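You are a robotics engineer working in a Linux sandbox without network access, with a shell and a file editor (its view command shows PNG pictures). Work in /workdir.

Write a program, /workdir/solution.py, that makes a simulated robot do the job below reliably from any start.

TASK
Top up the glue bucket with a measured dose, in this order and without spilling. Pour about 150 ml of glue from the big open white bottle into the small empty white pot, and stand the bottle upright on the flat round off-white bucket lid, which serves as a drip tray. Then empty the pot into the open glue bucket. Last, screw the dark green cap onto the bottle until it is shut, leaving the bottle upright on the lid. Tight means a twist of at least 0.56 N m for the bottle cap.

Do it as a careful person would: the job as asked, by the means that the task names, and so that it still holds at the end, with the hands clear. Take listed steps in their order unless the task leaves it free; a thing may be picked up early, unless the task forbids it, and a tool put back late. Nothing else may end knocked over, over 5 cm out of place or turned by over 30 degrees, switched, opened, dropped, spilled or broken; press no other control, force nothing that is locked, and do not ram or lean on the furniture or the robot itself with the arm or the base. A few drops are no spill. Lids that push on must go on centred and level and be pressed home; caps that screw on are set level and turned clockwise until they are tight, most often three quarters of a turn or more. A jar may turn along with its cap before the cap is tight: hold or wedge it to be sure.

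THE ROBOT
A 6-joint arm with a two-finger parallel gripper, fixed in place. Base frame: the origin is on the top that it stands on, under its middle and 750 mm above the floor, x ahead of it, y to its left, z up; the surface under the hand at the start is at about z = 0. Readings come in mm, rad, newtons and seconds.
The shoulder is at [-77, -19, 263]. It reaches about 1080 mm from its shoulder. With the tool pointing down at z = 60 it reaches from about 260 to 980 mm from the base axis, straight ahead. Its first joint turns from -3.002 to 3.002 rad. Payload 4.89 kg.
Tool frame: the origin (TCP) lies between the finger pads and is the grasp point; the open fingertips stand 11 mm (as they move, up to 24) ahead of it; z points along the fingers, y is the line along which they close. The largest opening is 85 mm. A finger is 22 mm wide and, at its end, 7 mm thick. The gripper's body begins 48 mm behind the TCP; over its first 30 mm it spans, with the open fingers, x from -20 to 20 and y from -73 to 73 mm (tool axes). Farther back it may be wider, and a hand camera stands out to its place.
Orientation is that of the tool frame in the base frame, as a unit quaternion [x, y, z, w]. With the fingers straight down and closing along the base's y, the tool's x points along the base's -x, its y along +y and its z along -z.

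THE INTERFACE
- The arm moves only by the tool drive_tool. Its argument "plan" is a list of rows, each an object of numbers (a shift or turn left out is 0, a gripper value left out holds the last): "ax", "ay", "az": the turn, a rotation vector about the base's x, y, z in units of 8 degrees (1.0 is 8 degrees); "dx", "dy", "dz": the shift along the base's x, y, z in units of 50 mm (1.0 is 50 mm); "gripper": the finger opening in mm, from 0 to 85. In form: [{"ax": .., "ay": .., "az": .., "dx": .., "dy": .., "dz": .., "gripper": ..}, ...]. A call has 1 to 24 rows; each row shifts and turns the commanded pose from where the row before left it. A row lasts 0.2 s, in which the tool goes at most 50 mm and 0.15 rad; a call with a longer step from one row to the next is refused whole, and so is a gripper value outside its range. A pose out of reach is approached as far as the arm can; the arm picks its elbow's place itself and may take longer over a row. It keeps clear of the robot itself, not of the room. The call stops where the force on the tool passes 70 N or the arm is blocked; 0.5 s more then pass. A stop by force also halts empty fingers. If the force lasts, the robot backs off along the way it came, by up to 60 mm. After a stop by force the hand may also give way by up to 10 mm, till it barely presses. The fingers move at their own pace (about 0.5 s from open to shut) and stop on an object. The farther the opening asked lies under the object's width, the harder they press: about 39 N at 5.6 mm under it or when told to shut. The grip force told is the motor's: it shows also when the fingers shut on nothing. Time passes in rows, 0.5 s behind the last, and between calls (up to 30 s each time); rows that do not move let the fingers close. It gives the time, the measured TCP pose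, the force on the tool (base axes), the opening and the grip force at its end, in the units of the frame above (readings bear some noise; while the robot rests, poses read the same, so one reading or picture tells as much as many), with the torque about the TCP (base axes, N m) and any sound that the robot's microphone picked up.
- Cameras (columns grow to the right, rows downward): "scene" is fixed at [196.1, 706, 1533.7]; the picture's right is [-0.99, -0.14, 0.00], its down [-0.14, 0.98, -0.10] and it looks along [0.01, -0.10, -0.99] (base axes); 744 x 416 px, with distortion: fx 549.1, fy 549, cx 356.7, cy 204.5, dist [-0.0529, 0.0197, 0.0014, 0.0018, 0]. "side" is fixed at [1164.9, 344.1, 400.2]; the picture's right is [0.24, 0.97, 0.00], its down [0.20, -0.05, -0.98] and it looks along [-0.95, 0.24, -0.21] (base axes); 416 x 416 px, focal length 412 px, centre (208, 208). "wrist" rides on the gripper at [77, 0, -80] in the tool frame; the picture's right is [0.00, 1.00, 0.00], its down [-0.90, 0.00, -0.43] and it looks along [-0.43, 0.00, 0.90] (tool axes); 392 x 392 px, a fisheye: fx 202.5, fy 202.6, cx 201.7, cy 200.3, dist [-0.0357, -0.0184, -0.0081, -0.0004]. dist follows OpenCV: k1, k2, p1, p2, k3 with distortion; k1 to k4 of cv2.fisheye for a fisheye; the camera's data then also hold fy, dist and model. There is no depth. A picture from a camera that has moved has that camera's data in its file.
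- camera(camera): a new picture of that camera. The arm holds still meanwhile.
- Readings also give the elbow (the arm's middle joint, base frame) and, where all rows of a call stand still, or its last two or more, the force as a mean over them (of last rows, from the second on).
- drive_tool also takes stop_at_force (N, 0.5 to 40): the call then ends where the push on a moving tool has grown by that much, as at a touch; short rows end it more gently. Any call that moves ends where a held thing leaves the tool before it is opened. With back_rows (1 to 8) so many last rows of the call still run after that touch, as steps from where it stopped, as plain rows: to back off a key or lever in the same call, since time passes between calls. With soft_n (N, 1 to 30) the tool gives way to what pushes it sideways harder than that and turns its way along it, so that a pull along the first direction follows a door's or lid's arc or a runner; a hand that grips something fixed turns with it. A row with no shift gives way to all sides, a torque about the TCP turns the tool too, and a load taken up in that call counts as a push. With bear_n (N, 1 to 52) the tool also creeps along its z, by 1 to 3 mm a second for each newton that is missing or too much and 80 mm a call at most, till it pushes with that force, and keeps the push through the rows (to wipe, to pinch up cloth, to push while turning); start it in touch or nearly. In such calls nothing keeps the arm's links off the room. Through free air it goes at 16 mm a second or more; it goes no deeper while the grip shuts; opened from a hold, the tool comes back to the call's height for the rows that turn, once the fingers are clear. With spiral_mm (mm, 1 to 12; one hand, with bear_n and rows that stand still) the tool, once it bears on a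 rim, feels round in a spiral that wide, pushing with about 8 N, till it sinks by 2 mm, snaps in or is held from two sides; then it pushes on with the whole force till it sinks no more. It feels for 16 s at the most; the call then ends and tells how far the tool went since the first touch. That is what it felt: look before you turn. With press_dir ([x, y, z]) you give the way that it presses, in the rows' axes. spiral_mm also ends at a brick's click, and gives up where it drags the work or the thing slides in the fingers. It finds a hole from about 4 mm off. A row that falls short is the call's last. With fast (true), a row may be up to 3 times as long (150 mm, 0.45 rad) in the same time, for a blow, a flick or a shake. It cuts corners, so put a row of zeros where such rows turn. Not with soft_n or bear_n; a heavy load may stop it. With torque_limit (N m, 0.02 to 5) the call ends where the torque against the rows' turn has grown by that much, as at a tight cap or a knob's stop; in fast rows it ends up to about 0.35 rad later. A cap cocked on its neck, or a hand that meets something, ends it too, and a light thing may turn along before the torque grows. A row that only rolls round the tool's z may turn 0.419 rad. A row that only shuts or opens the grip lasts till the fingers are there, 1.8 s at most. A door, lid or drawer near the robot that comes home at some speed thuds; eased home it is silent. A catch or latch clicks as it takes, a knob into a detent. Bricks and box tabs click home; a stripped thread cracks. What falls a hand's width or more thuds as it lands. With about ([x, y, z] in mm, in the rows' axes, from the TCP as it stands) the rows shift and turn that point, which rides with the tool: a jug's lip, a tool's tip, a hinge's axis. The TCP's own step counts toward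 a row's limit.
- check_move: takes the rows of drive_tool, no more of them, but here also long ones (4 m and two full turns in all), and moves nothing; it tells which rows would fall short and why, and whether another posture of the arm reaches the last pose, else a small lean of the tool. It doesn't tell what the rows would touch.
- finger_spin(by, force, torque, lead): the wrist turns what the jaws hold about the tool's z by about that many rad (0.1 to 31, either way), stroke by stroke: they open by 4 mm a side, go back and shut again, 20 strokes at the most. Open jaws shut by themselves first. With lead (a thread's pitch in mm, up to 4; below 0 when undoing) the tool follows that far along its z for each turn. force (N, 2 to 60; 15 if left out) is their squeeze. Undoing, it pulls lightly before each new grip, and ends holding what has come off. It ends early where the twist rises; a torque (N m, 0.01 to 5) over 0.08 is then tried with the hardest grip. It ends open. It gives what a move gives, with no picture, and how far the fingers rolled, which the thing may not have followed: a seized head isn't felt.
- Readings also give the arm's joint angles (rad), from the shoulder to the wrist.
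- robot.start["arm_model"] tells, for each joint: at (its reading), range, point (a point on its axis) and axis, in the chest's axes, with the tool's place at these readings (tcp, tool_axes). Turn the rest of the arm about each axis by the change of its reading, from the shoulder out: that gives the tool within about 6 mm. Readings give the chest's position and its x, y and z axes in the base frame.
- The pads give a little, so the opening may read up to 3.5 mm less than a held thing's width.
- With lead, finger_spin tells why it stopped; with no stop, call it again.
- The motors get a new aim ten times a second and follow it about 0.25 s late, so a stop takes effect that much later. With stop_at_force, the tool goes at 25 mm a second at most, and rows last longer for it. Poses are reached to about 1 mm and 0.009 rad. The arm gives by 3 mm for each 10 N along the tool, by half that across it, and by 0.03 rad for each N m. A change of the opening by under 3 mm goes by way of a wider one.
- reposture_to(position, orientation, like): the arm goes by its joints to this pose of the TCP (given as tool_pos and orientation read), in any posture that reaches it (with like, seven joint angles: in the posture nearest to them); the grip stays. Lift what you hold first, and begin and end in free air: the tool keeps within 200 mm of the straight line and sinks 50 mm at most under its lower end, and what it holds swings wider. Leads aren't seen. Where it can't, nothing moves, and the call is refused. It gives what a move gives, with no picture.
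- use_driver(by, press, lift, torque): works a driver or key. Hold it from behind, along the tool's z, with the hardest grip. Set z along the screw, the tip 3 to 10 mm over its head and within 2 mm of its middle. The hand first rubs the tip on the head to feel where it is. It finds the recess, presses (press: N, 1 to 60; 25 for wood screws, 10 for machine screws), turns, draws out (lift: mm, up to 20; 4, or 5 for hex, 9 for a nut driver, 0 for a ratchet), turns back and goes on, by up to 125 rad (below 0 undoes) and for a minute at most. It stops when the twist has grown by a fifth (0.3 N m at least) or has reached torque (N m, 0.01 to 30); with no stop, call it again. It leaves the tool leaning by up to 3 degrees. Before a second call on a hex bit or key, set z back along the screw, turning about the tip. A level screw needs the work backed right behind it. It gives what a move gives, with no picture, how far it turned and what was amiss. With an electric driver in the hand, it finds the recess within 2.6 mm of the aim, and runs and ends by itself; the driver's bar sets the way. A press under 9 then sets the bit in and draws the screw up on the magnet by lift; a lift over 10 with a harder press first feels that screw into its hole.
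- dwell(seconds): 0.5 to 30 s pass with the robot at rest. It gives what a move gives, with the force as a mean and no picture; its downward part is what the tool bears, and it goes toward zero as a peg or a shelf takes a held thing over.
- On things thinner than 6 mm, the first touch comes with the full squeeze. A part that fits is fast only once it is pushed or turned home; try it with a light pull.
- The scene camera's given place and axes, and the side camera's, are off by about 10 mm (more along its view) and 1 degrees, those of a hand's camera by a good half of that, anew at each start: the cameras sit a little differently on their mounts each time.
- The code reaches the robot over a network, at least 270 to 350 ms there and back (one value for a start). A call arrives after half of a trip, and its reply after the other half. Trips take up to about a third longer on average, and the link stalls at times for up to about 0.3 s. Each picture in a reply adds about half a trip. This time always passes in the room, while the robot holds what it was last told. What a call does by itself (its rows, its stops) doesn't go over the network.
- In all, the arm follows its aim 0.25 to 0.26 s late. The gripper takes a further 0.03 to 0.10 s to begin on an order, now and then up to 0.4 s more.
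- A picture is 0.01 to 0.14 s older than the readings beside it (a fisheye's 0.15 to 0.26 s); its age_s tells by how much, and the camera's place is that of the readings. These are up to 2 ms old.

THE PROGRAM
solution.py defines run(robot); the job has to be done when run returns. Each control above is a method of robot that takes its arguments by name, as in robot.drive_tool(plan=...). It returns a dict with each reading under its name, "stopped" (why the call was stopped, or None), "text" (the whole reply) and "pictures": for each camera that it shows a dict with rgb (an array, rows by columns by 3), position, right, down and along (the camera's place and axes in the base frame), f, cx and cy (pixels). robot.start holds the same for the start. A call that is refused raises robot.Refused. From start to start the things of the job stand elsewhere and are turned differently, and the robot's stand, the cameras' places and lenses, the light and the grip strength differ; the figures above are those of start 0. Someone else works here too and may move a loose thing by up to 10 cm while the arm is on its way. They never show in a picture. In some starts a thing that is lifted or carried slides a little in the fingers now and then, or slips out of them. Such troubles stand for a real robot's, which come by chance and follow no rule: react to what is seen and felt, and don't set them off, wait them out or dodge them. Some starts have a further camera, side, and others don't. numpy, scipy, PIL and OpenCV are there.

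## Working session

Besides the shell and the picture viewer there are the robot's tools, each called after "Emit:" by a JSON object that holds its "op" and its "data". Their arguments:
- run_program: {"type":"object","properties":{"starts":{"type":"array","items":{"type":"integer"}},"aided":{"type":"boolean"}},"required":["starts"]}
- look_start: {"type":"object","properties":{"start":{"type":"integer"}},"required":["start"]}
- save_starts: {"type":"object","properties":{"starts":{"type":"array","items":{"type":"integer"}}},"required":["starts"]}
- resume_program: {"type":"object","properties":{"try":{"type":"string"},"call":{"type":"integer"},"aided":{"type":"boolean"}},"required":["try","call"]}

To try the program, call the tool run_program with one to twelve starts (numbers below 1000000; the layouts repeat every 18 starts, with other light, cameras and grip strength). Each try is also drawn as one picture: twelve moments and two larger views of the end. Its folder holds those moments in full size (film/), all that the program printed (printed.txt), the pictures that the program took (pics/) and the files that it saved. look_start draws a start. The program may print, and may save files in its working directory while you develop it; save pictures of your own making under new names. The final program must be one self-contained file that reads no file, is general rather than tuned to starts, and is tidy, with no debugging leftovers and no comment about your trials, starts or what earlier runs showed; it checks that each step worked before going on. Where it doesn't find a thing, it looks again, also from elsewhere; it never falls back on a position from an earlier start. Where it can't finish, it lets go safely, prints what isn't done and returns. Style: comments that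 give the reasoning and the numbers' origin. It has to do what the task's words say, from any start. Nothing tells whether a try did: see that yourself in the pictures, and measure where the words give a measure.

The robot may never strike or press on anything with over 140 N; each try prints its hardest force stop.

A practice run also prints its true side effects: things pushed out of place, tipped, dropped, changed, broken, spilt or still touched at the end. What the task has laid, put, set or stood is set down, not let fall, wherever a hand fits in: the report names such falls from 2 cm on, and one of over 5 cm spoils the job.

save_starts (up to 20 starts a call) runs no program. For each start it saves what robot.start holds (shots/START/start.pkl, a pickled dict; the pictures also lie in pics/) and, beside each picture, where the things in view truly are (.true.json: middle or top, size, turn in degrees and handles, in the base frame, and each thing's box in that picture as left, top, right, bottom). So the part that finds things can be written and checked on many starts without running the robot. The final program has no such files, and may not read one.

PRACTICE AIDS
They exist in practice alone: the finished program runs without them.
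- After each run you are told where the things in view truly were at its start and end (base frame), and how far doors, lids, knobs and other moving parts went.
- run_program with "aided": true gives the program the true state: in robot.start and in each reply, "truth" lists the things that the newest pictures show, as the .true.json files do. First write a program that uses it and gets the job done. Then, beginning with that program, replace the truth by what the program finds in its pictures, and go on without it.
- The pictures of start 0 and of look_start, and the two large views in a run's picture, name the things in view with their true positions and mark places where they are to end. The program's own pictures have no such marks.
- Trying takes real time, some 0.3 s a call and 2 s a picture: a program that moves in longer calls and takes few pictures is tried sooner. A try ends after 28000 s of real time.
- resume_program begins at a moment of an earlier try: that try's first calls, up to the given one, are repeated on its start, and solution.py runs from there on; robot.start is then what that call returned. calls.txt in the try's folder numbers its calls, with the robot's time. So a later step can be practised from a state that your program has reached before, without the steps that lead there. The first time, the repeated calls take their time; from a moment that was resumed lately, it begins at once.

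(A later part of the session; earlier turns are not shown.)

Emit:
{"op": "run_program", "data": {"starts": [14,3,112,7], "aided": true}}

```text
start 14: the program ran to its end; ended at 1158 s after 479 calls; force stops 0; side effects: none; picture: runs/051_start14/film.png
truly, at the start (base frame, mm): glue refill bottle middle [37.0, 650.0, 119.0], turned 162.0 degrees; glue pot middle [593.0, 655.0, 45.0], turned 19.0 degrees; bucket lid middle [238.0, 732.0, 5.0], turned -97.0 degrees; glue bucket middle [269.0, 273.0, 95.0], turned -172.0 degrees; honeycomb pad middle [399.0, 25.0, 314.0], turned -80.0 degrees; honeycomb pad middle [261.0, 43.0, 314.0], turned -83.0 degrees; honeycomb pad middle [404.0, 27.0, 284.0], turned -80.0 degrees; honeycomb pad middle [262.0, 46.0, 284.0], turned -84.0 degrees; honeycomb pad middle [405.0, 27.0, 254.0], turned -80.0 degrees; honeycomb pad middle [260.0, 43.0, 254.0], turned -82.0 degrees; honeycomb pad middle [403.0, 23.0, 224.0], turned -79.0 degrees; honeycomb pad middle [257.0, 44.0, 224.0], turned -83.0 degrees; honeycomb pad middle [256.0, 46.0, 194.0], turned -83.0 degrees; honeycomb pad middle [408.0, 19.0, 194.0], turned -80.0 degrees; bucket handle middle [322.0, 280.0, 94.0], turned to -135.0 degrees (shut -135.0, open 135.0); honeycomb pad middle [256.0, 49.0, 164.0], turned -84.0 degrees
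truly, at the end (base frame, mm): glue refill bottle middle [282.0, 284.0, 132.0], turned 10.0 degrees; glue pot middle [380.0, 539.0, 45.0], turned -9.0 degrees; bucket lid middle [238.0, 732.0, 5.0], turned -97.0 degrees; glue bucket middle [267.0, 268.0, 95.0], turned -172.0 degrees; honeycomb pad middle [262.0, 43.0, 314.0], turned -84.0 degrees; honeycomb pad middle [263.0, 46.0, 284.0], turned -85.0 degrees; bucket handle middle [320.0, 276.0, 94.0], turned to -135.0 degrees (shut -135.0, open 135.0); honeycomb pad middle [261.0, 43.0, 254.0], turned -82.0 degrees; honeycomb pad middle [399.0, 25.0, 314.0], turned -80.0 degrees; honeycomb pad middle [404.0, 27.0, 284.0], turned -80.0 degrees; honeycomb pad middle [258.0, 44.0, 224.0], turned -83.0 degrees; honeycomb pad middle [405.0, 27.0, 254.0], turned -80.0 degrees; honeycomb pad middle [256.0, 46.0, 194.0], turned -83.0 degrees; honeycomb pad middle [403.0, 23.0, 224.0], turned -79.0 degrees; honeycomb pad middle [256.0, 49.0, 164.0], turned -84.0 degrees; honeycomb pad middle [408.0, 19.0, 194.0], turned -80.0 degrees
truly, parts that move: bucket handle turns from -135 (shut) to 135 (open) degrees: -135 at the start, -135 to -135 on the way, -135 at the end
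Trouble while trying to pour 150 ml into the pot: INJECTED.
Standing the bottle up in the bucket.
Standing the bottle up in the bucket.
Standing the bottle up in the bucket.
Trouble while trying to pour 150 ml into the pot: the bottle doesn't stay upright in the bucket.
Standing the bottle up in the bucket.
Standing the bottle up in the bucket.
Standing the bottle up in the bucket.
Trouble while trying to pour 150 ml into the pot: the bottle doesn't stay upright in the bucket.
Standing the bottle up in the bucket.
Standing the bottle up in the bucket.
Standing the bottle up in the bucket.
Trouble while trying to pour 150 ml into the pot: the bottle doesn't stay upright in the bucket.
Standing the bottle up in the bucket.
Standing the bottle up in the bucket.
Standing the bottle up in the bucket.
Trouble while trying to pour 150 ml into the pot: the bottle doesn't stay upright in the bucket.
Standing the bottle up in the bucket.
Standing the bottle up in the bucket.
Standing the bottle up in the bucket.
Trouble while trying to pour 150 ml into the pot: the bottle doesn't stay upright in the bucket.
Standing the bottle up in the bucket.
Standing the bottle up in the bucket.
Standing the bottle up in the bucket.
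Trouble while trying to pour 150 ml into the pot: the bottle doesn't stay upright in the bucket.
Standing the bottle up in the bucket.
Standing the bottle up in the bucket.
Standing the bottle up in the bucket.
Trouble while trying to pour 150 ml into the pot: the bottle doesn't stay upright in the bucket.
Standing the bottle up in the bucket.
Standing the bottle up in the bucket.
Standing the bottle up in the bucket.
Trouble while trying to pour 150 ml into the pot: the bottle doesn't stay upright in the bucket.
Standing the bottle up in the bucket.
Standing the bottle up in the bucket.
WATCHDOG 1157.9 2703.752259492874

start 3: the program ran to its end; ended at 531 s after 235 calls; force stops 0; side effects: glue bottle tipped; picture: runs/051_start3/film.png
truly, at the start (base frame, mm): glue refill bottle middle [198.0, 786.0, 119.0], turned -180.0 degrees; glue pot middle [441.0, 861.0, 45.0], turned 7.0 degrees; bucket lid middle [280.0, 620.0, 5.0], turned -180.0 degrees; glue bucket middle [269.0, 323.0, 95.0], turned -172.0 degrees; honeycomb pad middle [399.0, 75.0, 314.0], turned -80.0 degrees; honeycomb pad middle [261.0, 93.0, 314.0], turned -83.0 degrees; honeycomb pad middle [404.0, 77.0, 284.0], turned -80.0 degrees; honeycomb pad middle [262.0, 96.0, 284.0], turned -84.0 degrees; honeycomb pad middle [405.0, 77.0, 254.0], turned -80.0 degrees; honeycomb pad middle [260.0, 93.0, 254.0], turned -82.0 degrees; honeycomb pad middle [403.0, 73.0, 224.0], turned -79.0 degrees; honeycomb pad middle [257.0, 94.0, 224.0], turned -83.0 degrees; honeycomb pad middle [408.0, 69.0, 194.0], turned -80.0 degrees; honeycomb pad middle [457.0, -111.0, 344.0], turned -81.0 degrees; honeycomb pad middle [256.0, 96.0, 194.0], turned -83.0 degrees; honeycomb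 pad middle [405.0, 75.0, 164.0], turned -80.0 degrees
truly, at the end (base frame, mm): glue refill bottle middle [261.0, 292.0, 203.0], turned 132.0 degrees; glue pot middle [94.0, 559.0, 48.0], turned 137.0 degrees; bucket lid middle [280.0, 620.0, 5.0], turned -180.0 degrees; glue bucket middle [269.0, 323.0, 95.0], turned -172.0 degrees; bucket handle middle [322.0, 330.0, 94.0], turned to -135.0 degrees (shut -135.0, open 135.0); foil scrap middle [246.0, 485.0, 3.0], turned -180.0 degrees; empty sachet middle [402.0, 482.0, 5.0], its own corners [[380.0, 501.0, 0.0], [372.0, 476.0, 1.0], [421.0, 458.0, 4.0], [431.0, 492.0, 0.0]], 76% lying open; wrapper scrap middle [385.0, 414.0, 3.0], turned 180.0 degrees; empty sachet middle [134.0, 448.0, 4.0], its own corners [[170.0, 462.0, 0.0], [130.0, 487.0, 3.0], [106.0, 440.0, 1.0], [139.0, 409.0, 0.0]], 95% lying open; foam strip middle [494.0, 426.0, 14.0]; paper scrap middle [82.0, 531.0, 2.0], turned 180.0 degrees; honeycomb pad middle [262.0, 95.0, 284.0], turned -84.0 degrees; honeycomb pad middle [260.0, 93.0, 254.0], turned -82.0 degrees; honeycomb pad middle [261.0, 93.0, 314.0], turned -83.0 degrees; honeycomb pad middle [257.0, 94.0, 224.0], turned -83.0 degrees; honeycomb pad middle [256.0, 96.0, 194.0], turned -83.0 degrees
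truly, parts that move: bucket handle turns from -135 (shut) to 135 (open) degrees: -135 at the start, -135 to -135 on the way, -135 at the end
Trouble while trying to pour 150 ml into the pot: INJECTED.
Standing the bottle up in the bucket.
Trouble while trying to pour 150 ml into the pot: the fingers have not got the bottle.
Standing the bottle up in the bucket.
Trouble while trying to pour 150 ml into the pot: the fingers have not got the bottle.
Standing the bottle up in the bucket.
Trouble while trying to pour 150 ml into the pot: the fingers have not got the bottle.
Standing the bottle up in the bucket.
Trouble while trying to pour 150 ml into the pot: the fingers have not got the bottle.
Standing the bottle up in the bucket.
Trouble while trying to pour 150 ml into the pot: the fingers have not got the bottle.
Standing the bottle up in the bucket.
Trouble while trying to pour 150 ml into the pot: the fingers have not got the bottle.
Standing the bottle up in the bucket.
Trouble while trying to pour 150 ml into the pot: the fingers have not got the bottle.
Standing the bottle up in the bucket.
Trouble while trying to pour 150 ml into the pot: the fingers have not got the bottle.
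Standing the bottle up in the bucket.
Trouble while trying to pour 150 ml into the pot: the fingers have not got the bottle.
Standing the bottle up in the bucket.
Trouble while trying to pour 150 ml into the pot: the fingers have not got the bottle.
Standing the bottle up in the bucket.
Trouble while trying to pour 150 ml into the pot: the fingers have not got the bottle.
Not done: pour 150 ml into the pot; stand the bottle on the lid; empty the pot into the bucket; screw the cap on tight.

start 112: the program ran to its end; ended at 275 s after 98 calls; force stops 0; side effects: spilled 63 ml or g; something was spilt; picture: runs/051_start112/film.png
truly, at the start (base frame, mm): glue refill bottle middle [223.0, 821.0, 119.0], turned -10.0 degrees; glue pot middle [485.0, 673.0, 45.0], turned -151.0 degrees; bucket lid middle [280.0, 620.0, 5.0], turned -180.0 degrees; glue bucket middle [269.0, 323.0, 95.0], turned -172.0 degrees; honeycomb pad middle [399.0, 75.0, 314.0], turned -80.0 degrees; honeycomb pad middle [404.0, 77.0, 284.0], turned -80.0 degrees; honeycomb pad middle [405.0, 77.0, 254.0], turned -80.0 degrees; honeycomb pad middle [261.0, 93.0, 314.0], turned -83.0 degrees; honeycomb pad middle [262.0, 96.0, 284.0], turned -84.0 degrees; honeycomb pad middle [403.0, 73.0, 224.0], turned -79.0 degrees; honeycomb pad middle [260.0, 93.0, 254.0], turned -82.0 degrees; honeycomb pad middle [408.0, 69.0, 194.0], turned -80.0 degrees; honeycomb pad middle [257.0, 94.0, 224.0], turned -83.0 degrees; honeycomb pad middle [405.0, 75.0, 164.0], turned -80.0 degrees; honeycomb pad middle [256.0, 96.0, 194.0], turned -83.0 degrees; honeycomb pad middle [457.0, -111.0, 344.0], turned -81.0 degrees
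truly, at the end (base frame, mm): glue refill bottle middle [249.0, 334.0, 123.0], turned -33.0 degrees; glue pot middle [97.0, 561.0, 47.0], turned -160.0 degrees; bucket lid middle [280.0, 620.0, 5.0], turned 180.0 degrees; glue bucket middle [273.0, 324.0, 95.0], turned -164.0 degrees; bucket handle middle [324.0, 339.0, 94.0], turned to -135.0 degrees (shut -135.0, open 135.0); honeycomb pad middle [262.0, 96.0, 284.0], turned -84.0 degrees; honeycomb pad middle [261.0, 93.0, 314.0], turned -83.0 degrees; honeycomb pad middle [260.0, 93.0, 254.0], turned -82.0 degrees; honeycomb pad middle [257.0, 94.0, 224.0], turned -83.0 degrees; honeycomb pad middle [404.0, 77.0, 284.0], turned -80.0 degrees; honeycomb pad middle [399.0, 75.0, 314.0], turned -80.0 degrees; honeycomb pad middle [256.0, 96.0, 194.0], turned -83.0 degrees; honeycomb pad middle [405.0, 77.0, 254.0], turned -80.0 degrees; honeycomb pad middle [403.0, 73.0, 224.0], turned -79.0 degrees; honeycomb pad middle [256.0, 99.0, 164.0], turned -84.0 degrees; honeycomb pad middle [408.0, 69.0, 194.0], turned -80.0 degrees
truly, parts that move: bucket handle turns from -135 (shut) to 135 (open) degrees: -135 at the start, -135 to -135 on the way, -135 at the end
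Trouble while trying to pour 150 ml into the pot: stopped in row 5: the held thing left the tool; the commanded pose is now the measured one.
Trouble while trying to pour 150 ml into the pot: the bottle isn't where it was.
WATCHDOG 274.3 2720.8942036628723

start 7: the program ran to its end; ended at 1201 s after 520 calls; force stops 0; side effects: none; picture: runs/051_start7/film.png
truly, at the start (base frame, mm): glue refill bottle middle [103.0, 824.0, 119.0], turned 173.0 degrees; glue pot middle [553.0, 797.0, 45.0], turned -97.0 degrees; bucket lid middle [291.0, 562.0, 5.0], turned 0.0 degrees; glue bucket middle [269.0, 273.0, 95.0], turned -172.0 degrees
truly, at the end (base frame, mm): glue refill bottle middle [252.0, 285.0, 129.0], turned 87.0 degrees; glue pot middle [461.0, 496.0, 45.0], turned -154.0 degrees; bucket lid middle [291.0, 562.0, 5.0], turned 0.0 degrees; glue bucket middle [269.0, 273.0, 95.0], turned -172.0 degrees; honeycomb pad middle [261.0, 43.0, 314.0], turned -83.0 degrees; honeycomb pad middle [399.0, 25.0, 314.0], turned -80.0 degrees; honeycomb pad middle [262.0, 46.0, 284.0], turned -84.0 degrees; honeycomb pad middle [404.0, 27.0, 284.0], turned -80.0 degrees; honeycomb pad middle [260.0, 43.0, 254.0], turned -82.0 degrees; bucket handle middle [322.0, 280.0, 94.0], turned to -135.0 degrees (shut -135.0, open 135.0); honeycomb pad middle [405.0, 27.0, 254.0], turned -80.0 degrees; honeycomb pad middle [257.0, 44.0, 224.0], turned -83.0 degrees; honeycomb pad middle [403.0, 23.0, 224.0], turned -79.0 degrees; honeycomb pad middle [256.0, 46.0, 194.0], turned -83.0 degrees; honeycomb pad middle [408.0, 19.0, 194.0], turned -80.0 degrees; honeycomb pad middle [256.0, 49.0, 164.0], turned -84.0 degrees
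truly, parts that move: bucket handle turns from -135 (shut) to 135 (open) degrees: -135 at the start, -135 to -135 on the way, -135 at the end
Trouble while trying to pour 150 ml into the pot: INJECTED.
Standing the bottle up in the bucket.
Standing the bottle up in the bucket.
Standing the bottle up in the bucket.
Trouble while trying to pour 150 ml into the pot: the bottle doesn't stay upright in the bucket.
Standing the bottle up in the bucket.
Standing the bottle up in the bucket.
Standing the bottle up in the bucket.
Trouble while trying to pour 150 ml into the pot: the bottle doesn't stay upright in the bucket.
Standing the bottle up in the bucket.
Standing the bottle up in the bucket.
Standing the bottle up in the bucket.
Trouble while trying to pour 150 ml into the pot: the bottle doesn't stay upright in the bucket.
Standing the bottle up in the bucket.
Standing the bottle up in the bucket.
Standing the bottle up in the bucket.
Trouble while trying to pour 150 ml into the pot: the bottle doesn't stay upright in the bucket.
Standing the bottle up in the bucket.
Standing the bottle up in the bucket.
Standing the bottle up in the bucket.
Trouble while trying to pour 150 ml into the pot: the bottle doesn't stay upright in the bucket.
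Standing the bottle up in the bucket.
Standing the bottle up in the bucket.
Standing the bottle up in the bucket.
Trouble while trying to pour 150 ml into the pot: the bottle doesn't stay upright in the bucket.
Standing the bottle up in the bucket.
Standing the bottle up in the bucket.
Standing the bottle up in the bucket.
Trouble while trying to pour 150 ml into the pot: the bottle doesn't stay upright in the bucket.
Standing the bottle up in the bucket.
Standing the bottle up in the bucket.
Standing the bottle up in the bucket.
Trouble while trying to pour 150 ml into the pot: the bottle doesn't stay upright in the bucket.
Standing the bottle up in the bucket.
Standing the bottle up in the bucket.
Standing the bottle up in the bucket.
Trouble while trying to pour 150 ml into the pot: the bottle doesn't stay upright in the bucket.
Standing the bottle up in the bucket.
WATCHDOG 1200.5 2410.8647186756134
```

```bash
cd /workdir/runs; for r in 051_start14 051_start7 051_start3; do echo == $r; grep -n -A34 INJECTED $r/log.txt | cut -c1-210 | head -40; done
```

```text
== 051_start14
62:Trouble while trying to pour 150 ml into the pot: INJECTED.
63-#    truth {'bottle': 'T[267.0, 276.0, 132.0] y21.0 t2', 'pot': 'T[380.0, 539.0, 45.0] y-9.0 t0', 'lid': 'T[238.0, 732.0, 5.0] y-97.0 t0', 'bucket': 'T[267.0, 268.0, 95.0] y-172.0 t0'}
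64-#    truth {'bottle': 'T[266.0, 276.0, 137.0] y21.0 t4', 'pot': 'T[380.0, 539.0, 45.0] y-9.0 t0', 'lid': 'T[238.0, 732.0, 5.0] y-97.0 t0', 'bucket': 'T[267.0, 268.0, 95.0] y-172.0 t0'}
65-# 162 retreat<release<let_go 2  p [281.4 304.5 413. ] F [-0.3  0.2  0.9] T [ 0.01  0.03 -0.03] w 0.0 q6 1.98 
66-# 164 grip<release<let_go 1  p [281.5 304.5 412.7] F [ 0.1  0.2 -0.1] T [-0.02  0.01 -0.01] w 85.1 q6 1.97 
67-# 166 retreat<release<let_go 5  p [281.8 306.1 523.8] F [0.6 0.8 0.1] T [-0.02 -0.02  0.04] w 85.1 q6 2.00 
68-# 170 travel_to<travel<look_into_bucket 15  p [352.2 318.9 437.9] F [-0.4  0.  -0.7] T [ 0.03 -0.01 -0.01] w 85.1 q6 1.16 
69-# 177 travel_to<travel<look_into_bucket 25  p [292.7 362.1 442.4] F [-0.6  0.4 -0.1] T [-0.01  0.02 -0.02] w 85.1 q6 -1.80 
70-# INTO [245.33 235.55  29.62] 28.500000000000004 centre [273.72 284.72 134.2 ] T[275.0, 288.0, 132.0] y13.0 t29
71-Standing the bottle up in the bucket.
72-# 184 travel_to<travel<right_bottle 20  p [357.1 425.8 235.8] F [ 0.4  0.1 -0.3] T [0.01 0.   0.01] w 85.1 q6 -0.01 
73-# 189 touch<grasp<right_bottle 8 {'stop_at_force': 6} p [301.5 331.3 234.5] F [0.3 0.  0.6] T [0.01 0.02 0.01] w 85.1 q6 -0.01 
74-# 190 go<settle<grasp 1  p [301.5 331.1 234.5] F [ 0.1 -0.  -0. ] T [0. 0. 0.] w 85.1 q6 -0.01 
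75-# 191 go<settle<grasp 1  p [300.5 331.6 233.4] F [-0.1 -0.1 -0.2] T [ 0.03 -0.02  0.  ] w 85.1 q6 -0.00 
76-# 193 grip<grasp<right_bottle 1  p [300.5 331.5 233.3] F [-0.2 -0.2  0.2] T [ 0.   -0.01 -0.05] w 37.6 q6 -0.00 
77-# 196 move_held<carry<right_bottle 12  p [268.7 271.3 245.7] F [0.7 0.3 0. ] T [-0.02  0.    0.02] w 37.6 q6 -0.17 
78-# 198 touch<set_down<right_bottle 8 {'stop_at_force': 4} p [267.5 271.5 237.7] F [-0.5  0.1  2.1] T [-0.01 -0.02  0.01] w 37.6 q6 -0.17 STOP stopped in row 5: the force on the tool changed by as much as was 
79-# 199 go<set_down<right_bottle 1  p [268.6 270.4 237.4] F [-1.1  0.5  3.7] T [ 0.09  0.04 -0.01] w 37.6 q6 -0.17 
80-# 202 grip<release<set_down 1  p [268.8 270.7 238.2] F [0.1 0.  0.5] T [-0.01 -0.02  0.01] w 85.4 q6 -0.17 
81-# 203 retreat<release<set_down 5  p [314.6 353.9 291.3] F [-0.8  1.  -0.7] T [-0.01  0.02 -0.02] w 85.4 q6 -0.14 
82-# 207 travel_to<travel<look_into_bucket 16  p [351.5 318.2 438. ] F [ 0.9 -0.4 -0.1] T [0.01 0.05 0.02] w 85.4 q6 1.17 
83-# 214 travel_to<travel<look_into_bucket 25  p [294.2 363.8 441.6] F [ 0.7  0.2 -0.2] T [0.01 0.04 0.01] w 85.4 q6 -1.80 
84-# INTO [245.22 237.37  28.8 ] 28.500000000000004 centre [273.61 286.54 133.38] T[276.0, 287.0, 132.0] y13.0 t29
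85-Standing the bottle up in the bucket.
86-# 221 travel_to<travel<right_bottle 20  p [356.8 428.9 235.7] F [-1.1 -1.2  0. ] T [-0.02  0.01  0.03] w 85.4 q6 -0.01 
87-# 226 touch<grasp<right_bottle 8 {'stop_at_force': 6} p [299.7 331.8 232.1] F [-0.1  0.4  0.1] T [0.02 0.04 0.03] w 85.4 q6 -0.01 
88-# 227 go<settle<grasp 1  p [299.7 331.9 232.2] F [-0.5 -0.3  0.1] T [0.01 0.   0.03] w 85.4 q6 -0.01 
89-# 228 go<settle<grasp 1  p [301.2 333.8 232.9] F [-0.6 -0.3  1.4] T [-0.04  0.03 -0.02] w 85.4 q6 -0.01 
90-# 230 grip<grasp<right_bottle 1  p [301.2 333.7 232.8] F [-0.  -0.3  0.4] T [-0.05 -0.01  0.  ] w 38.1 q6 -0.01 
91-# 233 move_held<carry<right_bottle 12  p [269.4 270.1 247.5] F [-0.3  0.   0.6] T [-0.04 -0.05  0.03] w 37.5 q6 -0.16 
92-# 235 touch<set_down<right_bottle 8 {'stop_at_force': 4} p [269.4 270.8 239.2] F [0.4 0.1 1.4] T [ 0.01 -0.01 -0.01] w 37.5 q6 -0.16 STOP stopped in row 5: the force on the tool changed by as much as was ask
93-# 236 go<set_down<right_bottle 1  p [270.2 271.  239.2] F [0.5 0.  3.9] T [0.   0.07 0.  ] w 37.5 q6 -0.17 
94-# 238 grip<release<set_down 1  p [270.5 271.2 239.6] F [0.  0.2 0.3] T [-0.01  0.01 -0.02] w 85.3 q6 -0.16 
95-# 240 retreat<release<set_down 5  p [317.2 353.  291.1] F [ 0.1 -0.4  0.4] T [ 0.01 -0.02 -0.02] w 85.3 q6 -0.14 
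96-# 244 travel_to<travel<look_into_bucket 16  p [351.  318.7 442.6] F [ 0.   1.5 -0.2] T [0.01 0.01 0.  ] w 85.3 q6 1.17 
== 051_start7
63:Trouble while trying to pour 150 ml into the pot: INJECTED.
64-#    truth {'bottle': 'T[244.0, 275.0, 130.0] y130.0 t20', 'pot': 'T[461.0, 496.0, 45.0] y-154.0 t0', 'lid': 'T[291.0, 562.0, 5.0] y0.0 t0', 'bucket': 'T[269.0, 273.0, 95.0] y-172.0 t0'}
65-#    truth {'bottle': 'T[245.0, 280.0, 129.0] y132.0 t22', 'pot': 'T[461.0, 496.0, 45.0] y-154.0 t0', 'lid': 'T[291.0, 562.0, 5.0] y0.0 t0', 'bucket': 'T[269.0, 273.0, 95.0] y-172.0 t0'}
66-# 171 retreat<release<let_go 2  p [279.7 289.8 413.6] F [ 0.2  0.8 -0.1] T [-0.01  0.01  0.01] w 0.3 q6 2.59 
67-# 173 grip<release<let_go 1  p [279.8 289.8 413.2] F [ 0.1 -0.1 -0.2] T [ 0.01 -0.02  0.01] w 85.2 q6 2.59 
68-# 175 retreat<release<let_go 5  p [278.2 290.1 523.8] F [ 0.1 -0.8  0.6] T [ 0.03 -0.02 -0.02] w 85.2 q6 2.60 
69-# 179 travel_to<travel<look_into_bucket 18  p [352.  317.2 440.6] F [ 0.  -0.2 -0.2] T [ 0.   -0.02 -0.01] w 85.2 q6 1.16 
70-# 186 travel_to<travel<look_into_bucket 25  p [292.8 364.7 439.7] F [ 0.1  0.4 -0.8] T [-0.04  0.02  0.02] w 85.2 q6 -1.80 
71-# INTO [312.08 279.9   30.7 ] 28.500000000000004 centre [255.29 279.9  135.28] T[247.0, 286.0, 129.0] y138.0 t24
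72-Standing the bottle up in the bucket.
73-# 193 travel_to<travel<right_bottle 19  p [256.7 295.6 327.4] F [ 0.2 -1.1  0. ] T [ 0.01 -0.01 -0.02] w 85.2 q6 0.35 
74-# 198 touch<grasp<right_bottle 8 {'stop_at_force': 6} p [201.5 277.8 236.4] F [-0.5  0.1  0.5] T [ 0.02  0.02 -0.03] w 85.2 q6 0.37 
75-# 199 go<settle<grasp 1  p [201.5 277.8 236.5] F [-0.2  0.2 -0.3] T [ 0.03  0.03 -0.03] w 85.2 q6 0.37 
76-# 200 go<settle<grasp 1  p [201.9 280.1 234.5] F [-0.5  0.1  0. ] T [ 0.02  0.02 -0.03] w 85.2 q6 0.37 
77-# 202 grip<grasp<right_bottle 1  p [201.9 280.2 234.3] F [-0.1 -0.1  0.1] T [0.01 0.02 0.04] w 38.1 q6 0.37 
78-# 205 move_held<carry<right_bottle 12  p [269.2 273.  244. ] F [-0.1  0.5 -0.1] T [-0.01 -0.03  0.  ] w 38.1 q6 0.10 
79-# 206 touch<set_down<right_bottle 8 {'stop_at_force': 4} p [268.8 273.1 240.8] F [ 0.3 -0.8  1.1] T [0.01 0.01 0.  ] w 38.1 q6 0.10 STOP stopped in row 3: the force on the tool changed by as much as was aske
80-# 208 go<set_down<right_bottle 1  p [268.8 273.1 240.7] F [-0.3 -0.3  3.7] T [ 0.   -0.01 -0.03] w 38.1 q6 0.10 
81-# 209 grip<release<set_down 1  p [268.  273.  239.2] F [0.  0.  0.8] T [-0.01  0.01 -0.01] w 85.4 q6 0.10 
82-# 211 retreat<release<set_down 5  p [362.3 288.5 294. ] F [-0.5 -1.   0.5] T [0.01 0.   0.01] w 85.4 q6 0.09 
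83-# 214 travel_to<travel<look_into_bucket 12  p [347.2 321.  442. ] F [-0.1  0.2  0.3] T [ 0.02 -0.01 -0.01] w 85.4 q6 1.18 
84-# 221 travel_to<travel<look_into_bucket 25  p [295.6 363.  438. ] F [ 0.4 -0.2  0.2] T [ 0.    0.02 -0.03] w 85.4 q6 -1.81 
85-# INTO [301.11 300.88  30.23] 28.500000000000004 centre [251.94 272.49 134.81] T[246.0, 272.0, 129.0] y148.0 t26
86-Standing the bottle up in the bucket.
87-# 227 travel_to<travel<right_bottle 15  p [235.1 298.7 325.4] F [-0.7  0.7  0.2] T [ 0.    0.02 -0.02] w 85.4 q6 0.04 
88-# 232 touch<grasp<right_bottle 8 {'stop_at_force': 6} p [205.9 244.9 235.8] F [ 0.  -0.7 -0.2] T [ 0.04 -0.01  0.01] w 85.4 q6 -0.00 
89-# 233 go<settle<grasp 1  p [205.9 245.  235.9] F [-0.1 -0.2  0. ] T [ 0.   -0.04  0.01] w 85.4 q6 -0.00 
90-# 234 go<settle<grasp 1  p [204.4 244.9 233.7] F [ 0.  -0.7 -0.6] T [-0.01 -0.02  0.  ] w 85.4 q6 0.00 
91-# 236 grip<grasp<right_bottle 1  p [204.4 245.  233.8] F [-0.1  0.   0.3] T [ 0.01  0.01 -0.03] w 38.4 q6 -0.00 
92-# 239 move_held<carry<right_bottle 12  p [268.4 272.6 245.1] F [ 0.6 -0.4  0.4] T [ 0.02 -0.01 -0.02] w 38.4 q6 -0.11 
93-# 241 touch<set_down<right_bottle 8 {'stop_at_force': 4} p [267.  271.7 240.6] F [0.4 0.2 1.2] T [ 0.01 -0.02  0.03] w 38.4 q6 -0.11 STOP stopped in row 3: the force on the tool changed by as much as was ask
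94-# 242 go<set_down<right_bottle 1  p [267.  271.9 240.5] F [-0.3  0.6  8.1] T [ 0.   -0.03  0.01] w 38.4 q6 -0.11 
95-# 244 grip<release<set_down 1  p [267.  272.  240.5] F [-0.2  0.1  0.2] T [-0.02  0.01  0.  ] w 85.2 q6 -0.11 
96-# 245 retreat<release<set_down 5  p [330.2 344.1 294.7] F [-0.2  0.3  0.2] T [-0.02  0.02  0.04] w 85.2 q6 -0.10 
97-# 249 travel_to<travel<look_into_bucket 15  p [348.1 320.8 440. ] F [0.3 0.1 0.1] T [-0.02  0.    0.  ] w 85.2 q6 1.18 
== 051_start3
64:Trouble while trying to pour 150 ml into the pot: INJECTED.
65-#    truth {'bottle': 'T[261.0, 293.0, 203.0] y132.0 t47', 'pot': 'T[93.0, 559.0, 48.0] y137.0 t3', 'lid': 'T[280.0, 620.0, 5.0] y-180.0 t0', 'bucket': 'T[269.0, 323.0, 95.0] y-172.0 t0'}
66-#    truth {'bottle': 'T[261.0, 293.0, 203.0] y132.0 t47', 'pot': 'T[94.0, 559.0, 48.0] y137.0 t3', 'lid': 'T[280.0, 620.0, 5.0] y-180.0 t0', 'bucket': 'T[269.0, 323.0, 95.0] y-172.0 t0'}
67-# 161 retreat<release<let_go 2  p [247.5 352.4 412.4] F [-1.   0.2  0.3] T [ 0.01 -0.04 -0.02] w 0.1 q6 0.76 
68-# 163 grip<release<let_go 1  p [247.7 352.2 412.3] F [-0.1 -0.3  0.1] T [ 0.03  0.02 -0.04] w 84.9 q6 0.75 
69-# 164 retreat<release<let_go 5  p [304.7 275.  467.4] F [ 0.5  0.2 -0.4] T [-0.02 -0.02  0.03] w 84.9 q6 0.52 
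70-# 168 travel_to<travel<look_into_bucket 11  p [322.3 343.7 440.2] F [-0.1 -0.4  0.3] T [ 0.01 -0.03 -0.04] w 84.9 q6 1.19 
71-# 175 travel_to<travel<look_into_bucket 25  p [264.5 379.4 439.3] F [ 0.3 -0.2  0. ] T [ 0.02 -0.01 -0.03] w 84.9 q6 -1.81 
72-# INTO [261.65 275.09  32.54] 28.500000000000004 centre [271.51 331.01 137.12] T[261.0, 292.0, 203.0] y132.0 t47
73-Standing the bottle up in the bucket.
74-# 181 travel_to<travel<right_bottle 20  p [301.7 494.4 241.5] F [ 0.4 -0.3 -0.5] T [ 0.   -0.02 -0.01] w 84.9 q6 -0.01 
75-# 187 touch<grasp<right_bottle 8 {'stop_at_force': 6} p [280.3 384.2 237. ] F [ 0.2  0.7 -0.2] T [-0.01 -0.03  0.02] w 84.9 q6 -0.01 
76-# 188 go<settle<grasp 1  p [280.2 384.3 237. ] F [-0.1 -0.2  0.2] T [0.03 0.01 0.  ] w 84.9 q6 -0.01 
77-# 189 go<settle<grasp 1  p [281.1 384.7 236.1] F [ 0.3 -0.2 -0.5] T [-0.03  0.   -0.02] w 84.9 q6 -0.01 
78-# 190 grip<grasp<right_bottle 1  p [280.8 384.7 236. ] F [ 0.2 -0.1 -0.2] T [0.   0.02 0.02] w 0.1 q6 -0.01 
79-Trouble while trying to pour 150 ml into the pot: the fingers have not got the bottle.
80-#    truth {'bottle': 'T[261.0, 292.0, 203.0] y132.0 t47', 'pot': 'T[94.0, 559.0, 48.0] y137.0 t3', 'lid': 'T[280.0, 620.0, 5.0] y-180.0 t0', 'bucket': 'T[269.0, 323.0, 95.0] y-172.0 t0'}
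81-#    truth {'bottle': 'T[261.0, 292.0, 203.0] y132.0 t47', 'pot': 'T[94.0, 559.0, 48.0] y137.0 t3', 'lid': 'T[280.0, 620.0, 5.0] y-180.0 t0', 'bucket': 'T[269.0, 323.0, 95.0] y-172.0 t0'}
82-# 193 retreat<release<let_go 2  p [281.9 385.2 276.9] F [-0.3  0.1  0.4] T [ 0.   -0.01  0.01] w 0.1 q6 -0.01 
83-# 195 grip<release<let_go 1  p [281.9 385.2 276.6] F [-0.   0.2 -0.2] T [0. 0. 0.] w 85.2 q6 -0.01 
84-# 196 retreat<release<let_go 5  p [299.4 493.7 280.8] F [-0.1 -1.2  0. ] T [ 0.07  0.02 -0.03] w 85.2 q6 -0.01 
85-# 201 travel_to<travel<look_into_bucket 20  p [323.5 341.9 437.8] F [-0.8  0.3  0.3] T [ 0.03 -0.02 -0.02] w 85.2 q6 1.17 
86-# 208 travel_to<travel<look_into_bucket 25  p [263.9 381.2 440.8] F [ 0.2  0.3 -0.1] T [0.03 0.   0.  ] w 85.2 q6 -1.80 
87-# INTO [261.65 275.09  32.54] 28.500000000000004 centre [271.51 331.01 137.12] T[261.0, 292.0, 203.0] y132.0 t47
88-Standing the bottle up in the bucket.
89-# 215 travel_to<travel<right_bottle 20  p [300.  493.1 239.1] F [ 0.4 -0.4 -0.7] T [ 0.   -0.01 -0.03] w 85.2 q6 -0.01 
90-# 220 touch<grasp<right_bottle 8 {'stop_at_force': 6} p [281.4 384.4 236.8] F [-0.2  0.6 -0.1] T [ 0.03 -0.01  0.02] w 85.2 q6 -0.01 
91-# 221 go<settle<grasp 1  p [281.4 384.5 236.7] F [-0.2  0.2  0.2] T [-0.03  0.    0.02] w 85.2 q6 -0.01 
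92-# 222 go<settle<grasp 1  p [281.4 384.5 236.7] F [-0.6 -0.5 -0.1] T [-0.01 -0.06  0.02] w 85.2 q6 -0.01 
93-# 224 grip<grasp<right_bottle 1  p [281.4 384.5 236.6] F [-0.2  0.1  0.2] T [0.04 0.   0.03] w 0.2 q6 -0.02 
94-Trouble while trying to pour 150 ml into the pot: the fingers have not got the bottle.
95-#    truth {'bottle': 'T[261.0, 292.0, 203.0] y132.0 t47', 'pot': 'T[94.0, 559.0, 48.0] y137.0 t3', 'lid': 'T[280.0, 620.0, 5.0] y-180.0 t0', 'bucket': 'T[269.0, 323.0, 95.0] y-172.0 t0'}
96-#    truth {'bottle': 'T[261.0, 292.0, 203.0] y132.0 t47', 'pot': 'T[94.0, 559.0, 48.0] y137.0 t3', 'lid': 'T[280.0, 620.0, 5.0] y-180.0 t0', 'bucket': 'T[269.0, 323.0, 95.0] y-172.0 t0'}
97-# 226 retreat<release<let_go 2  p [280.7 384.7 276.4] F [-0.7 -1.6  0. ] T [-0.04  0.01  0.01] w 0.2 q6 -0.02 
98-# 228 grip<release<let_go 1  p [280.7 384.8 276.2] F [-0.2  0.1 -0.1] T [ 0.    0.02 -0.01] w 85.3 q6 -0.02 
```

```bash
cd /workdir/runs; tail -42 051_start112/log.txt | cut -c1-230
```

```text
# 154 move_held<carry<tip_bottle 24  p [121.  529.8 276.3] F [ 1.7 -0.6 -2.8] T [0.11 0.02 0.1 ] w 36.5 q6 2.29 
# 159 move_held<back_out<tip_bottle 22  p [246.9 352.4 372.7] F [ -0.4  -0.9 -10. ] T [-0.12 -0.12  0.03] w 36.5 q6 0.78 
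# 160 go<dose<fill_pot 3  p [258.2 336.9 373. ] F [ -1.2  -0.2 -10.9] T [ 0.04  0.02 -0.03] w 36.5 q6 0.71 
# 162 rest 1 [  0.11   0.07 -10.08] [-0.01  0.01  0.  ] 36.5
# 193 rest 30 [ -0.04   0.02 -10.19] [-0.03  0.03 -0.01] 36.5
#      spot pot fish [ 95.8 564.9   0. ] d [-0.1  0. ] sh 0.91 r 52.9 ok T[97.0, 561.0, 48.0] y-161.0 t3
# TIP peak 89.48 brink 85.08 poured 96.0
# 195 move_held<carry<tip_bottle 3  p [245.6 352.6 373.3] F [  0.6  -0.8 -10.1] T [-0.11 -0.05  0.  ] w 36.5 q6 0.78 
# 198 move_held<carry<tip_bottle 12  p [163.5 467.8 356.7] F [ 3.6 -5.8 -6.9] T [-0.11  0.    0.08] w 36.5 q6 1.90 
# 204 move_held<carry<tip_bottle 24  p [121.  531.8 276.1] F [ 0.9 -1.4 -2.5] T [ 0.03 -0.03 -0.14] w 36.5 q6 2.30 
# 209 move_held<back_out<tip_bottle 22  p [246.1 352.3 372.8] F [-0.4 -0.1 -9.9] T [0.   0.03 0.02] w 36.5 q6 0.78 
# 210 go<dose<fill_pot 3  p [258.8 336.5 373.1] F [-0.1  0.3 -9.2] T [0.   0.02 0.  ] w 36.5 q6 0.72 
# 212 rest 1 [ 0.33  0.03 -9.72] [0.02 0.01 0.01] 36.5
# 243 rest 30 [ 0.02  0.   -9.7 ] [ 0.   -0.02 -0.01] 36.5
#      spot pot fish [ 96.2 564.7   0. ] d [ 0.5 -0.3] sh 0.99 r 52.8 ok T[97.0, 561.0, 48.0] y-161.0 t3
# TIP peak 89.42 brink 85.63 poured 132.2
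# 245 move_held<carry<tip_bottle 3  p [246.6 352.  373.6] F [-0.9 -0.1 -9.3] T [-0.1  -0.02 -0.02] w 36.5 q6 0.78 
# 246 move_held<carry<tip_bottle 12  p [225.4 383.1 382.2] F [0.3 0.2 0.4] T [-0.01  0.01  0.01] w 0.1 q6 1.15 STOP stopped in row 5: the held thing left the tool; the commanded pose is now the measured one
Trouble while trying to pour 150 ml into the pot: stopped in row 5: the held thing left the tool; the commanded pose is now the measured one.
#    truth {'bottle': 'T[277.0, 346.0, 162.0] y-8.0 t19', 'pot': 'T[97.0, 561.0, 48.0] y-161.0 t3', 'lid': 'T[280.0, 620.0, 5.0] y-180.0 t0', 'bucket': 'T[277.0, 327.0, 97.0] y-165.0 t1'}
#    truth {'bottle': 'T[274.0, 316.0, 127.0] y-7.0 t10', 'pot': 'T[97.0, 561.0, 48.0] y-161.0 t3', 'lid': 'T[280.0, 620.0, 5.0] y180.0 t0', 'bucket': 'T[280.0, 325.0, 95.0] y-163.0 t0'}
# 248 retreat<release<let_go 2  p [225.6 382.4 420.8] F [0.1 0.2 0. ] T [ 0.04 -0.02  0.01] w 0.1 q6 1.15 
# 250 grip<release<let_go 1  p [225.6 382.3 421. ] F [ 0.  -0.   0.2] T [-0.04  0.    0.  ] w 85.0 q6 1.14 
# 252 retreat<release<let_go 5  p [273.5 314.8 494.5] F [-0.1  0.1 -0.1] T [0.02 0.04 0.  ] w 85.0 q6 0.86 
# 254 travel_to<travel<look_into_bucket 9  p [322.  344.  439.2] F [-0.8  0.6  0. ] T [ 0.01 -0.03  0.01] w 85.0 q6 1.18 
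# 261 travel_to<travel<look_into_bucket 25  p [266.2 377.5 441.3] F [-0.1 -1.3  0.6] T [0.01 0.   0.  ] w 85.0 q6 -1.81 
# INTO [244.84 319.85   4.  ] 0.0 centre [244.84 319.85 123.  ] T[250.0, 324.0, 123.0] y-10.0 t0
# 268 travel_to<travel<approach 20  p [336.2 347.  290.8] F [ 0.7 -0.4 -0.6] T [ 0.03 -0.01 -0.02] w 85.0 q6 0.11 
#      spot lid scene [281.  619.1   0. ] d [ 0.6 -1.6] sh 1.00 r 101.4 ok T[280.0, 620.0, 5.0] y180.0 t0
#      spot bucket fish [274.  322.8   0. ] d [5.1 1. ] sh 0.33 r 93.3 no T[273.0, 324.0, 95.0] y-164.0 t0
#      spot bucket scene [273.  323.5   0. ] d [4.1 1.6] sh 1.00 r 93.2 ok T[273.0, 324.0, 95.0] y-164.0 t0
#      spot pot fish [ 95.2 566.    0. ] d [-1.1  1.3] sh 0.86 r 52.7 ok T[97.0, 561.0, 47.0] y-160.0 t3
#      spot pot scene [ 97.4 563.6   0. ] d [ 1.2 -1.1] sh 1.00 r 53.5 ok T[97.0, 561.0, 47.0] y-160.0 t3
#      spot cap fish [  1.7 828.8   0. ] d [0.2 0.7] sh 0.97 r 19.5 ok 
#      spot cap scene [  1.  828.2   0. ] d [-0.4  0.1] sh 1.00 r 21.9 ok 
#      spot bottle fish [248.3 334.2   4. ] d [ 3.5 14.4] sh 0.98 r 18.3 ok T[249.0, 332.0, 123.0] y-33.0 t0
# 271 go<settle<approach 3  p [295.1 347.5 263.5] F [0.1 1.2 0.3] T [ 0.02 -0.04  0.01] w 85.0 q6 0.13 
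# 272 go<settle<approach 1  p [293.2 347.  264.7] F [0.4 0.5 0.2] T [-0.01  0.04  0.03] w 85.0 q6 0.13 
#      spot bottle fish [249.2 334.7   4. ] d [0.9 0.5] sh 1.00 r 18.6 ok T[249.0, 334.0, 123.0] y-33.0 t0
# 274 go<approach<take 2  p [334.7 344.7 291.9] F [-0.6 -0.7  0.4] T [ 0.01  0.02 -0.02] w 85.0 q6 0.11 
Trouble while trying to pour 150 ml into the pot: the bottle isn't where it was.
WATCHDOG 274.3 2720.8942036628723
```

```bash
cd /workdir/runs; ls -l --time-style=full-iso 051_start112/pics | awk '{print $7,$9}' | grep png | tail -14; tail -22 051_start112/calls.txt | cut -c1-150; ls -d --time-style=full-iso -l * | awk '{print $7,$9}' | tail -40; grep -l -i spil */*.txt | head
```

```text
00:00:00.000000000 066_wrist.png
00:00:00.000000000 067_scene.png
00:00:00.000000000 077_wrist.png
00:00:00.000000000 088_wrist.png
00:00:00.000000000 098_wrist.png
00:00:00.000000000 101_wrist.png
00:00:00.000000000 102_scene.png
00:00:00.000000000 107_wrist.png
00:00:00.000000000 111_wrist.png
00:00:00.000000000 113_wrist.png
00:00:00.000000000 114_scene.png
00:00:00.000000000 115_wrist.png
00:00:00.000000000 118_wrist.png
00:00:00.000000000 120_wrist.png
77 243.0 s camera
78 244.6 s drive_tool
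79 246.2 s drive_tool
80 246.5 s camera
81 247.0 s camera
82 248.4 s drive_tool
83 249.9 s drive_tool
84 251.7 s drive_tool
85 254.3 s drive_tool
86 254.6 s camera
87 260.4 s drive_tool
88 261.4 s drive_tool
89 261.7 s camera
90 267.9 s drive_tool
91 268.1 s camera
92 268.6 s camera
93 269.6 s camera
94 271.2 s drive_tool
95 272.2 s drive_tool
96 272.5 s camera
97 274.3 s drive_tool
98 274.6 s camera
05:43:55.764679581 040_start2
05:43:50.716679807 040_start20
06:04:36.976623839 041_start16
06:09:03.000611892 041_start5
06:29:38.488556408 042_start16
06:37:11.016536086 043_start16
07:10:45.720445607 044_start11
07:10:42.248445763 044_start8
07:15:22.200433191 045_start16
07:34:29.292381676 046_start14
07:33:30.136384333 046_start15
07:32:45.260386348 046_start17
07:34:11.208382489 046_start2
08:32:01.776226629 047_start108
08:25:14.876244903 047_start109
08:24:50.188246011 047_start110
08:28:38.092235776 047_start111
08:29:31.084233397 047_start112
08:25:14.860244903 047_start113
08:25:39.568243794 047_start114
10:38:53.787884782 047_start115
08:26:00.884242836 047_start116
08:25:24.996244448 047_start117
08:24:03.620248103 047_start118
08:25:15.548244872 047_start119
11:35:20.868322512 048_start1
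11:35:15.532322752 048_start7
11:37:05.300317822 049_start115
11:55:51.092267264 050_start1
12:04:10.456244838 050_start108
12:03:54.688245546 050_start111
12:05:34.416241068 050_start112
12:03:12.000247464 050_start115
12:01:22.184252395 050_start14
11:59:01.404258718 050_start3
11:47:31.040289721 050_start7
13:12:30.244060721 051_start112
13:07:58.640072919 051_start14
12:35:39.008160026 051_start3
13:02:27.596087786 051_start7
```

View /workdir/runs/051_start112/film.png

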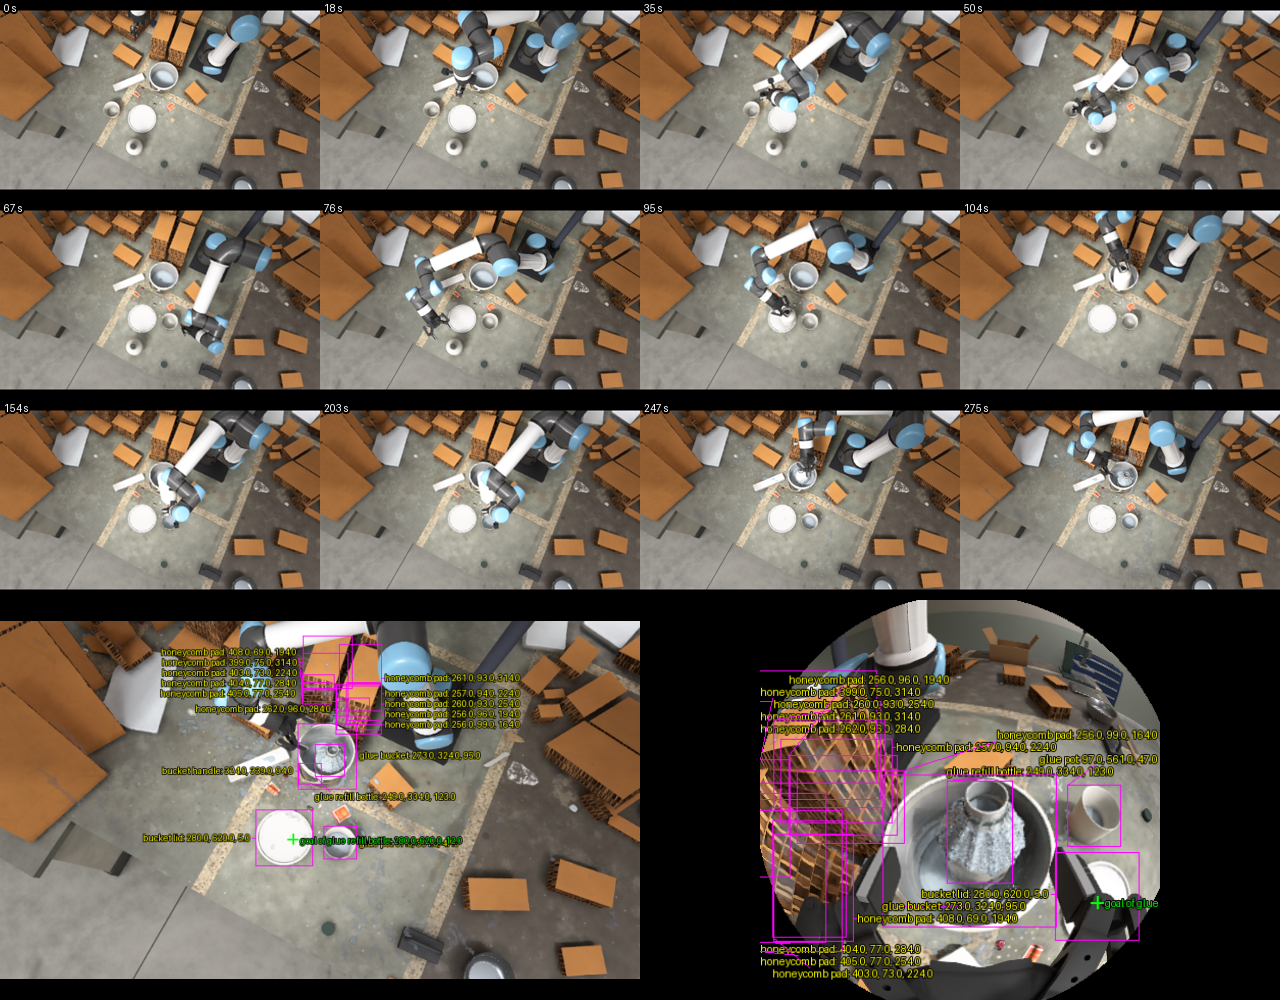

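```bash
cd /workdir/runs; for r in 046* 047* 050* 051_start112; do f=$r/printed.txt; [ -f $r/log.txt ] && f=$r/log.txt; echo "$r: $(grep -E 'TIP|^Poured' $f | sed 's/# TIP peak //; s/brink /b/; s/poured /p/' | tr '\n' '|')"; done; for r in 046* 047* 050*; do echo "$r: $(grep -E '^Trouble' $r/printed.txt | head -4 | sed 's/Trouble while trying to //; s/the commanded pose is now the measured one//' | cut -c1-90| tr '\n' '|')"; done
```

```text
046_start14: 89.37 b84.90 p0.0|90.17 b85.38 p89.4|Poured 160 ml.|
046_start15: 89.37 b84.90 p0.0|89.09 b84.65 p105.6|Poured 165 ml.|
046_start17: 89.37 b84.90 p0.0|89.33 b84.81 p101.9|Poured 148 ml.|
046_start2: 89.37 b84.90 p0.0|89.48 b84.91 p99.7|Poured 145 ml.|
047_start108: 89.37 b84.90 p0.0|88.62 b84.45 p110.0|Poured 147 ml.|
047_start109: 89.37 b84.90 p0.0|89.85 b85.34 p90.1|Poured 155 ml.|
047_start110: 89.37 b84.90 p0.0|88.71 b84.52 p108.6|Poured 148 ml.|
047_start111: 89.37 b84.90 p0.0|
047_start112: 89.37 b84.90 p0.0|89.35 b84.98 p98.2|Poured 148 ml.|
047_start113: 89.37 b84.90 p0.0|89.48 b85.08 p96.0|Poured 140 ml.|
047_start114: 89.37 b84.90 p0.0|89.76 b85.28 p91.6|Poured 148 ml.|
047_start115: 89.37 b84.90 p0.0|89.37 b84.90 p0.0|89.37 b84.90 p0.0|
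047_start116: 89.37 b84.90 p0.0|90.17 b85.57 p84.9|Poured 154 ml.|
047_start117: 89.37 b84.90 p0.0|88.21 b84.15 p116.7|Poured 146 ml.|
047_start118: 89.37 b84.90 p0.0|88.98 b84.72 p104.1|Poured 149 ml.|
047_start119: 89.37 b84.90 p0.0|89.62 b85.18 p93.8|Poured 145 ml.|
050_start1: 89.37 b84.90 p0.0|
050_start108: 89.37 b84.90 p0.0|86.89 b83.20 p138.1|Poured 159 ml.|
050_start111: 89.37 b84.90 p0.0|88.30 b84.22 p115.2|Poured 150 ml.|
050_start112: 89.37 b84.90 p0.0|89.80 b85.31 p90.8|
050_start115: 89.37 b84.90 p0.0|88.39 b84.29 p113.7|Poured 146 ml.|
050_start14: 89.37 b84.90 p0.0|
050_start3: 89.37 b84.90 p0.0|
050_start7: 
051_start112: 89.37 b84.90 p0.0|89.48 b85.08 p96.0|89.42 b85.63 p132.2|
046_start14: screw the cap on tight: stopped in row 6: the held thing left the tool; .|
046_start15: 
046_start17: pour 150 ml into the pot: stopped in row 6: the held thing left the tool; .|stand the bottle on the lid: the bottle has slid down in the fingers.|screw the cap on tight: no way to take and carry the cap.|screw the cap on tight: no room to turn the cap over.|
046_start2: stand the bottle on the lid: the bottle has slid down in the fingers.|stand the bottle on the lid: stopped in row 7: the held thing left the tool; .|
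047_start108: stand the bottle on the lid: the bottle has slid down in the fingers.|stand the bottle on the lid: the bottle has slipped.|stand the bottle on the lid: the lid has been moved.|stand the bottle on the lid: the lid has been moved.|
047_start109: pour 150 ml into the pot: stopped in row 7: the held thing left the tool; .|
047_start110: 
047_start111: pour 150 ml into the pot: stopped in row 22: the held thing left the tool; .|pour 150 ml into the pot: the bottle isn't where it was.|pour 150 ml into the pot: the bottle isn't to be seen standing anywhere near.|pour 150 ml into the pot: the bottle isn't to be seen standing anywhere near.|
047_start112: pour 150 ml into the pot: stopped in row 10: the held thing left the tool; .|stand the bottle on the lid: the bottle has slid down in the fingers.|screw the cap on tight: the cap took only 0.56 N m.|screw the cap on tight: a fingertip is sliding off the cap.|
047_start113: pour 150 ml into the pot: the pot isn't where it was.|
047_start114: pour 150 ml into the pot: the pot doesn't stand where the stream will fall.|pour 150 ml into the pot: the fingers have not got the pot.|stand the bottle on the lid: stopped in row 6: the held thing left the tool; .|
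047_start115: pour 150 ml into the pot: the arm fell short.|pour 150 ml into the pot: the arm fell short.|pour 150 ml into the pot: the arm fell short.|Trouble in letting go: the arm fell short.|
047_start116: pour 150 ml into the pot: the bottle has slipped.|stand the bottle on the lid: the bottle has slid down in the fingers.|
047_start117: 
047_start118: 
047_start119: 
050_start1: pour 150 ml into the pot: INJECTED.|pour 150 ml into the pot: the bottle isn't to be seen standing anywhere near.|pour 150 ml into the pot: the bottle isn't to be seen standing anywhere near.|pour 150 ml into the pot: the bottle isn't to be seen standing anywhere near.|
050_start108: screw the cap on tight: a fingertip is sliding off the cap.|
050_start111: pour 150 ml into the pot: stopped in row 5: the held thing left the tool; .|stand the bottle on the lid: stopped in row 13: the held thing left the tool; .|
050_start112: pour 150 ml into the pot: the bottle has slid down in the fingers.|pour 150 ml into the pot: the bottle has slipped.|pour 150 ml into the pot: stopped in row 20: the held thing left the tool; .|pour 150 ml into the pot: the bottle isn't where it was.|
050_start115: 
050_start14: pour 150 ml into the pot: INJECTED.|pour 150 ml into the pot: the bottle isn't where it was.|pour 150 ml into the pot: the bottle isn't to be seen standing anywhere near.|pour 150 ml into the pot: the bottle isn't to be seen standing anywhere near.|
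050_start3: pour 150 ml into the pot: INJECTED.|pour 150 ml into the pot: the bottle isn't to be seen standing anywhere near.|pour 150 ml into the pot: the bottle isn't where it was.|pour 150 ml into the pot: the bottle isn't where it was.|
050_start7: pour 150 ml into the pot: no free place for the pot beside the bucket.|pour 150 ml into the pot: no free place for the pot beside the bucket.|pour 150 ml into the pot: no free place for the pot beside the bucket.|pour 150 ml into the pot: no free place for the pot beside the bucket.|
```

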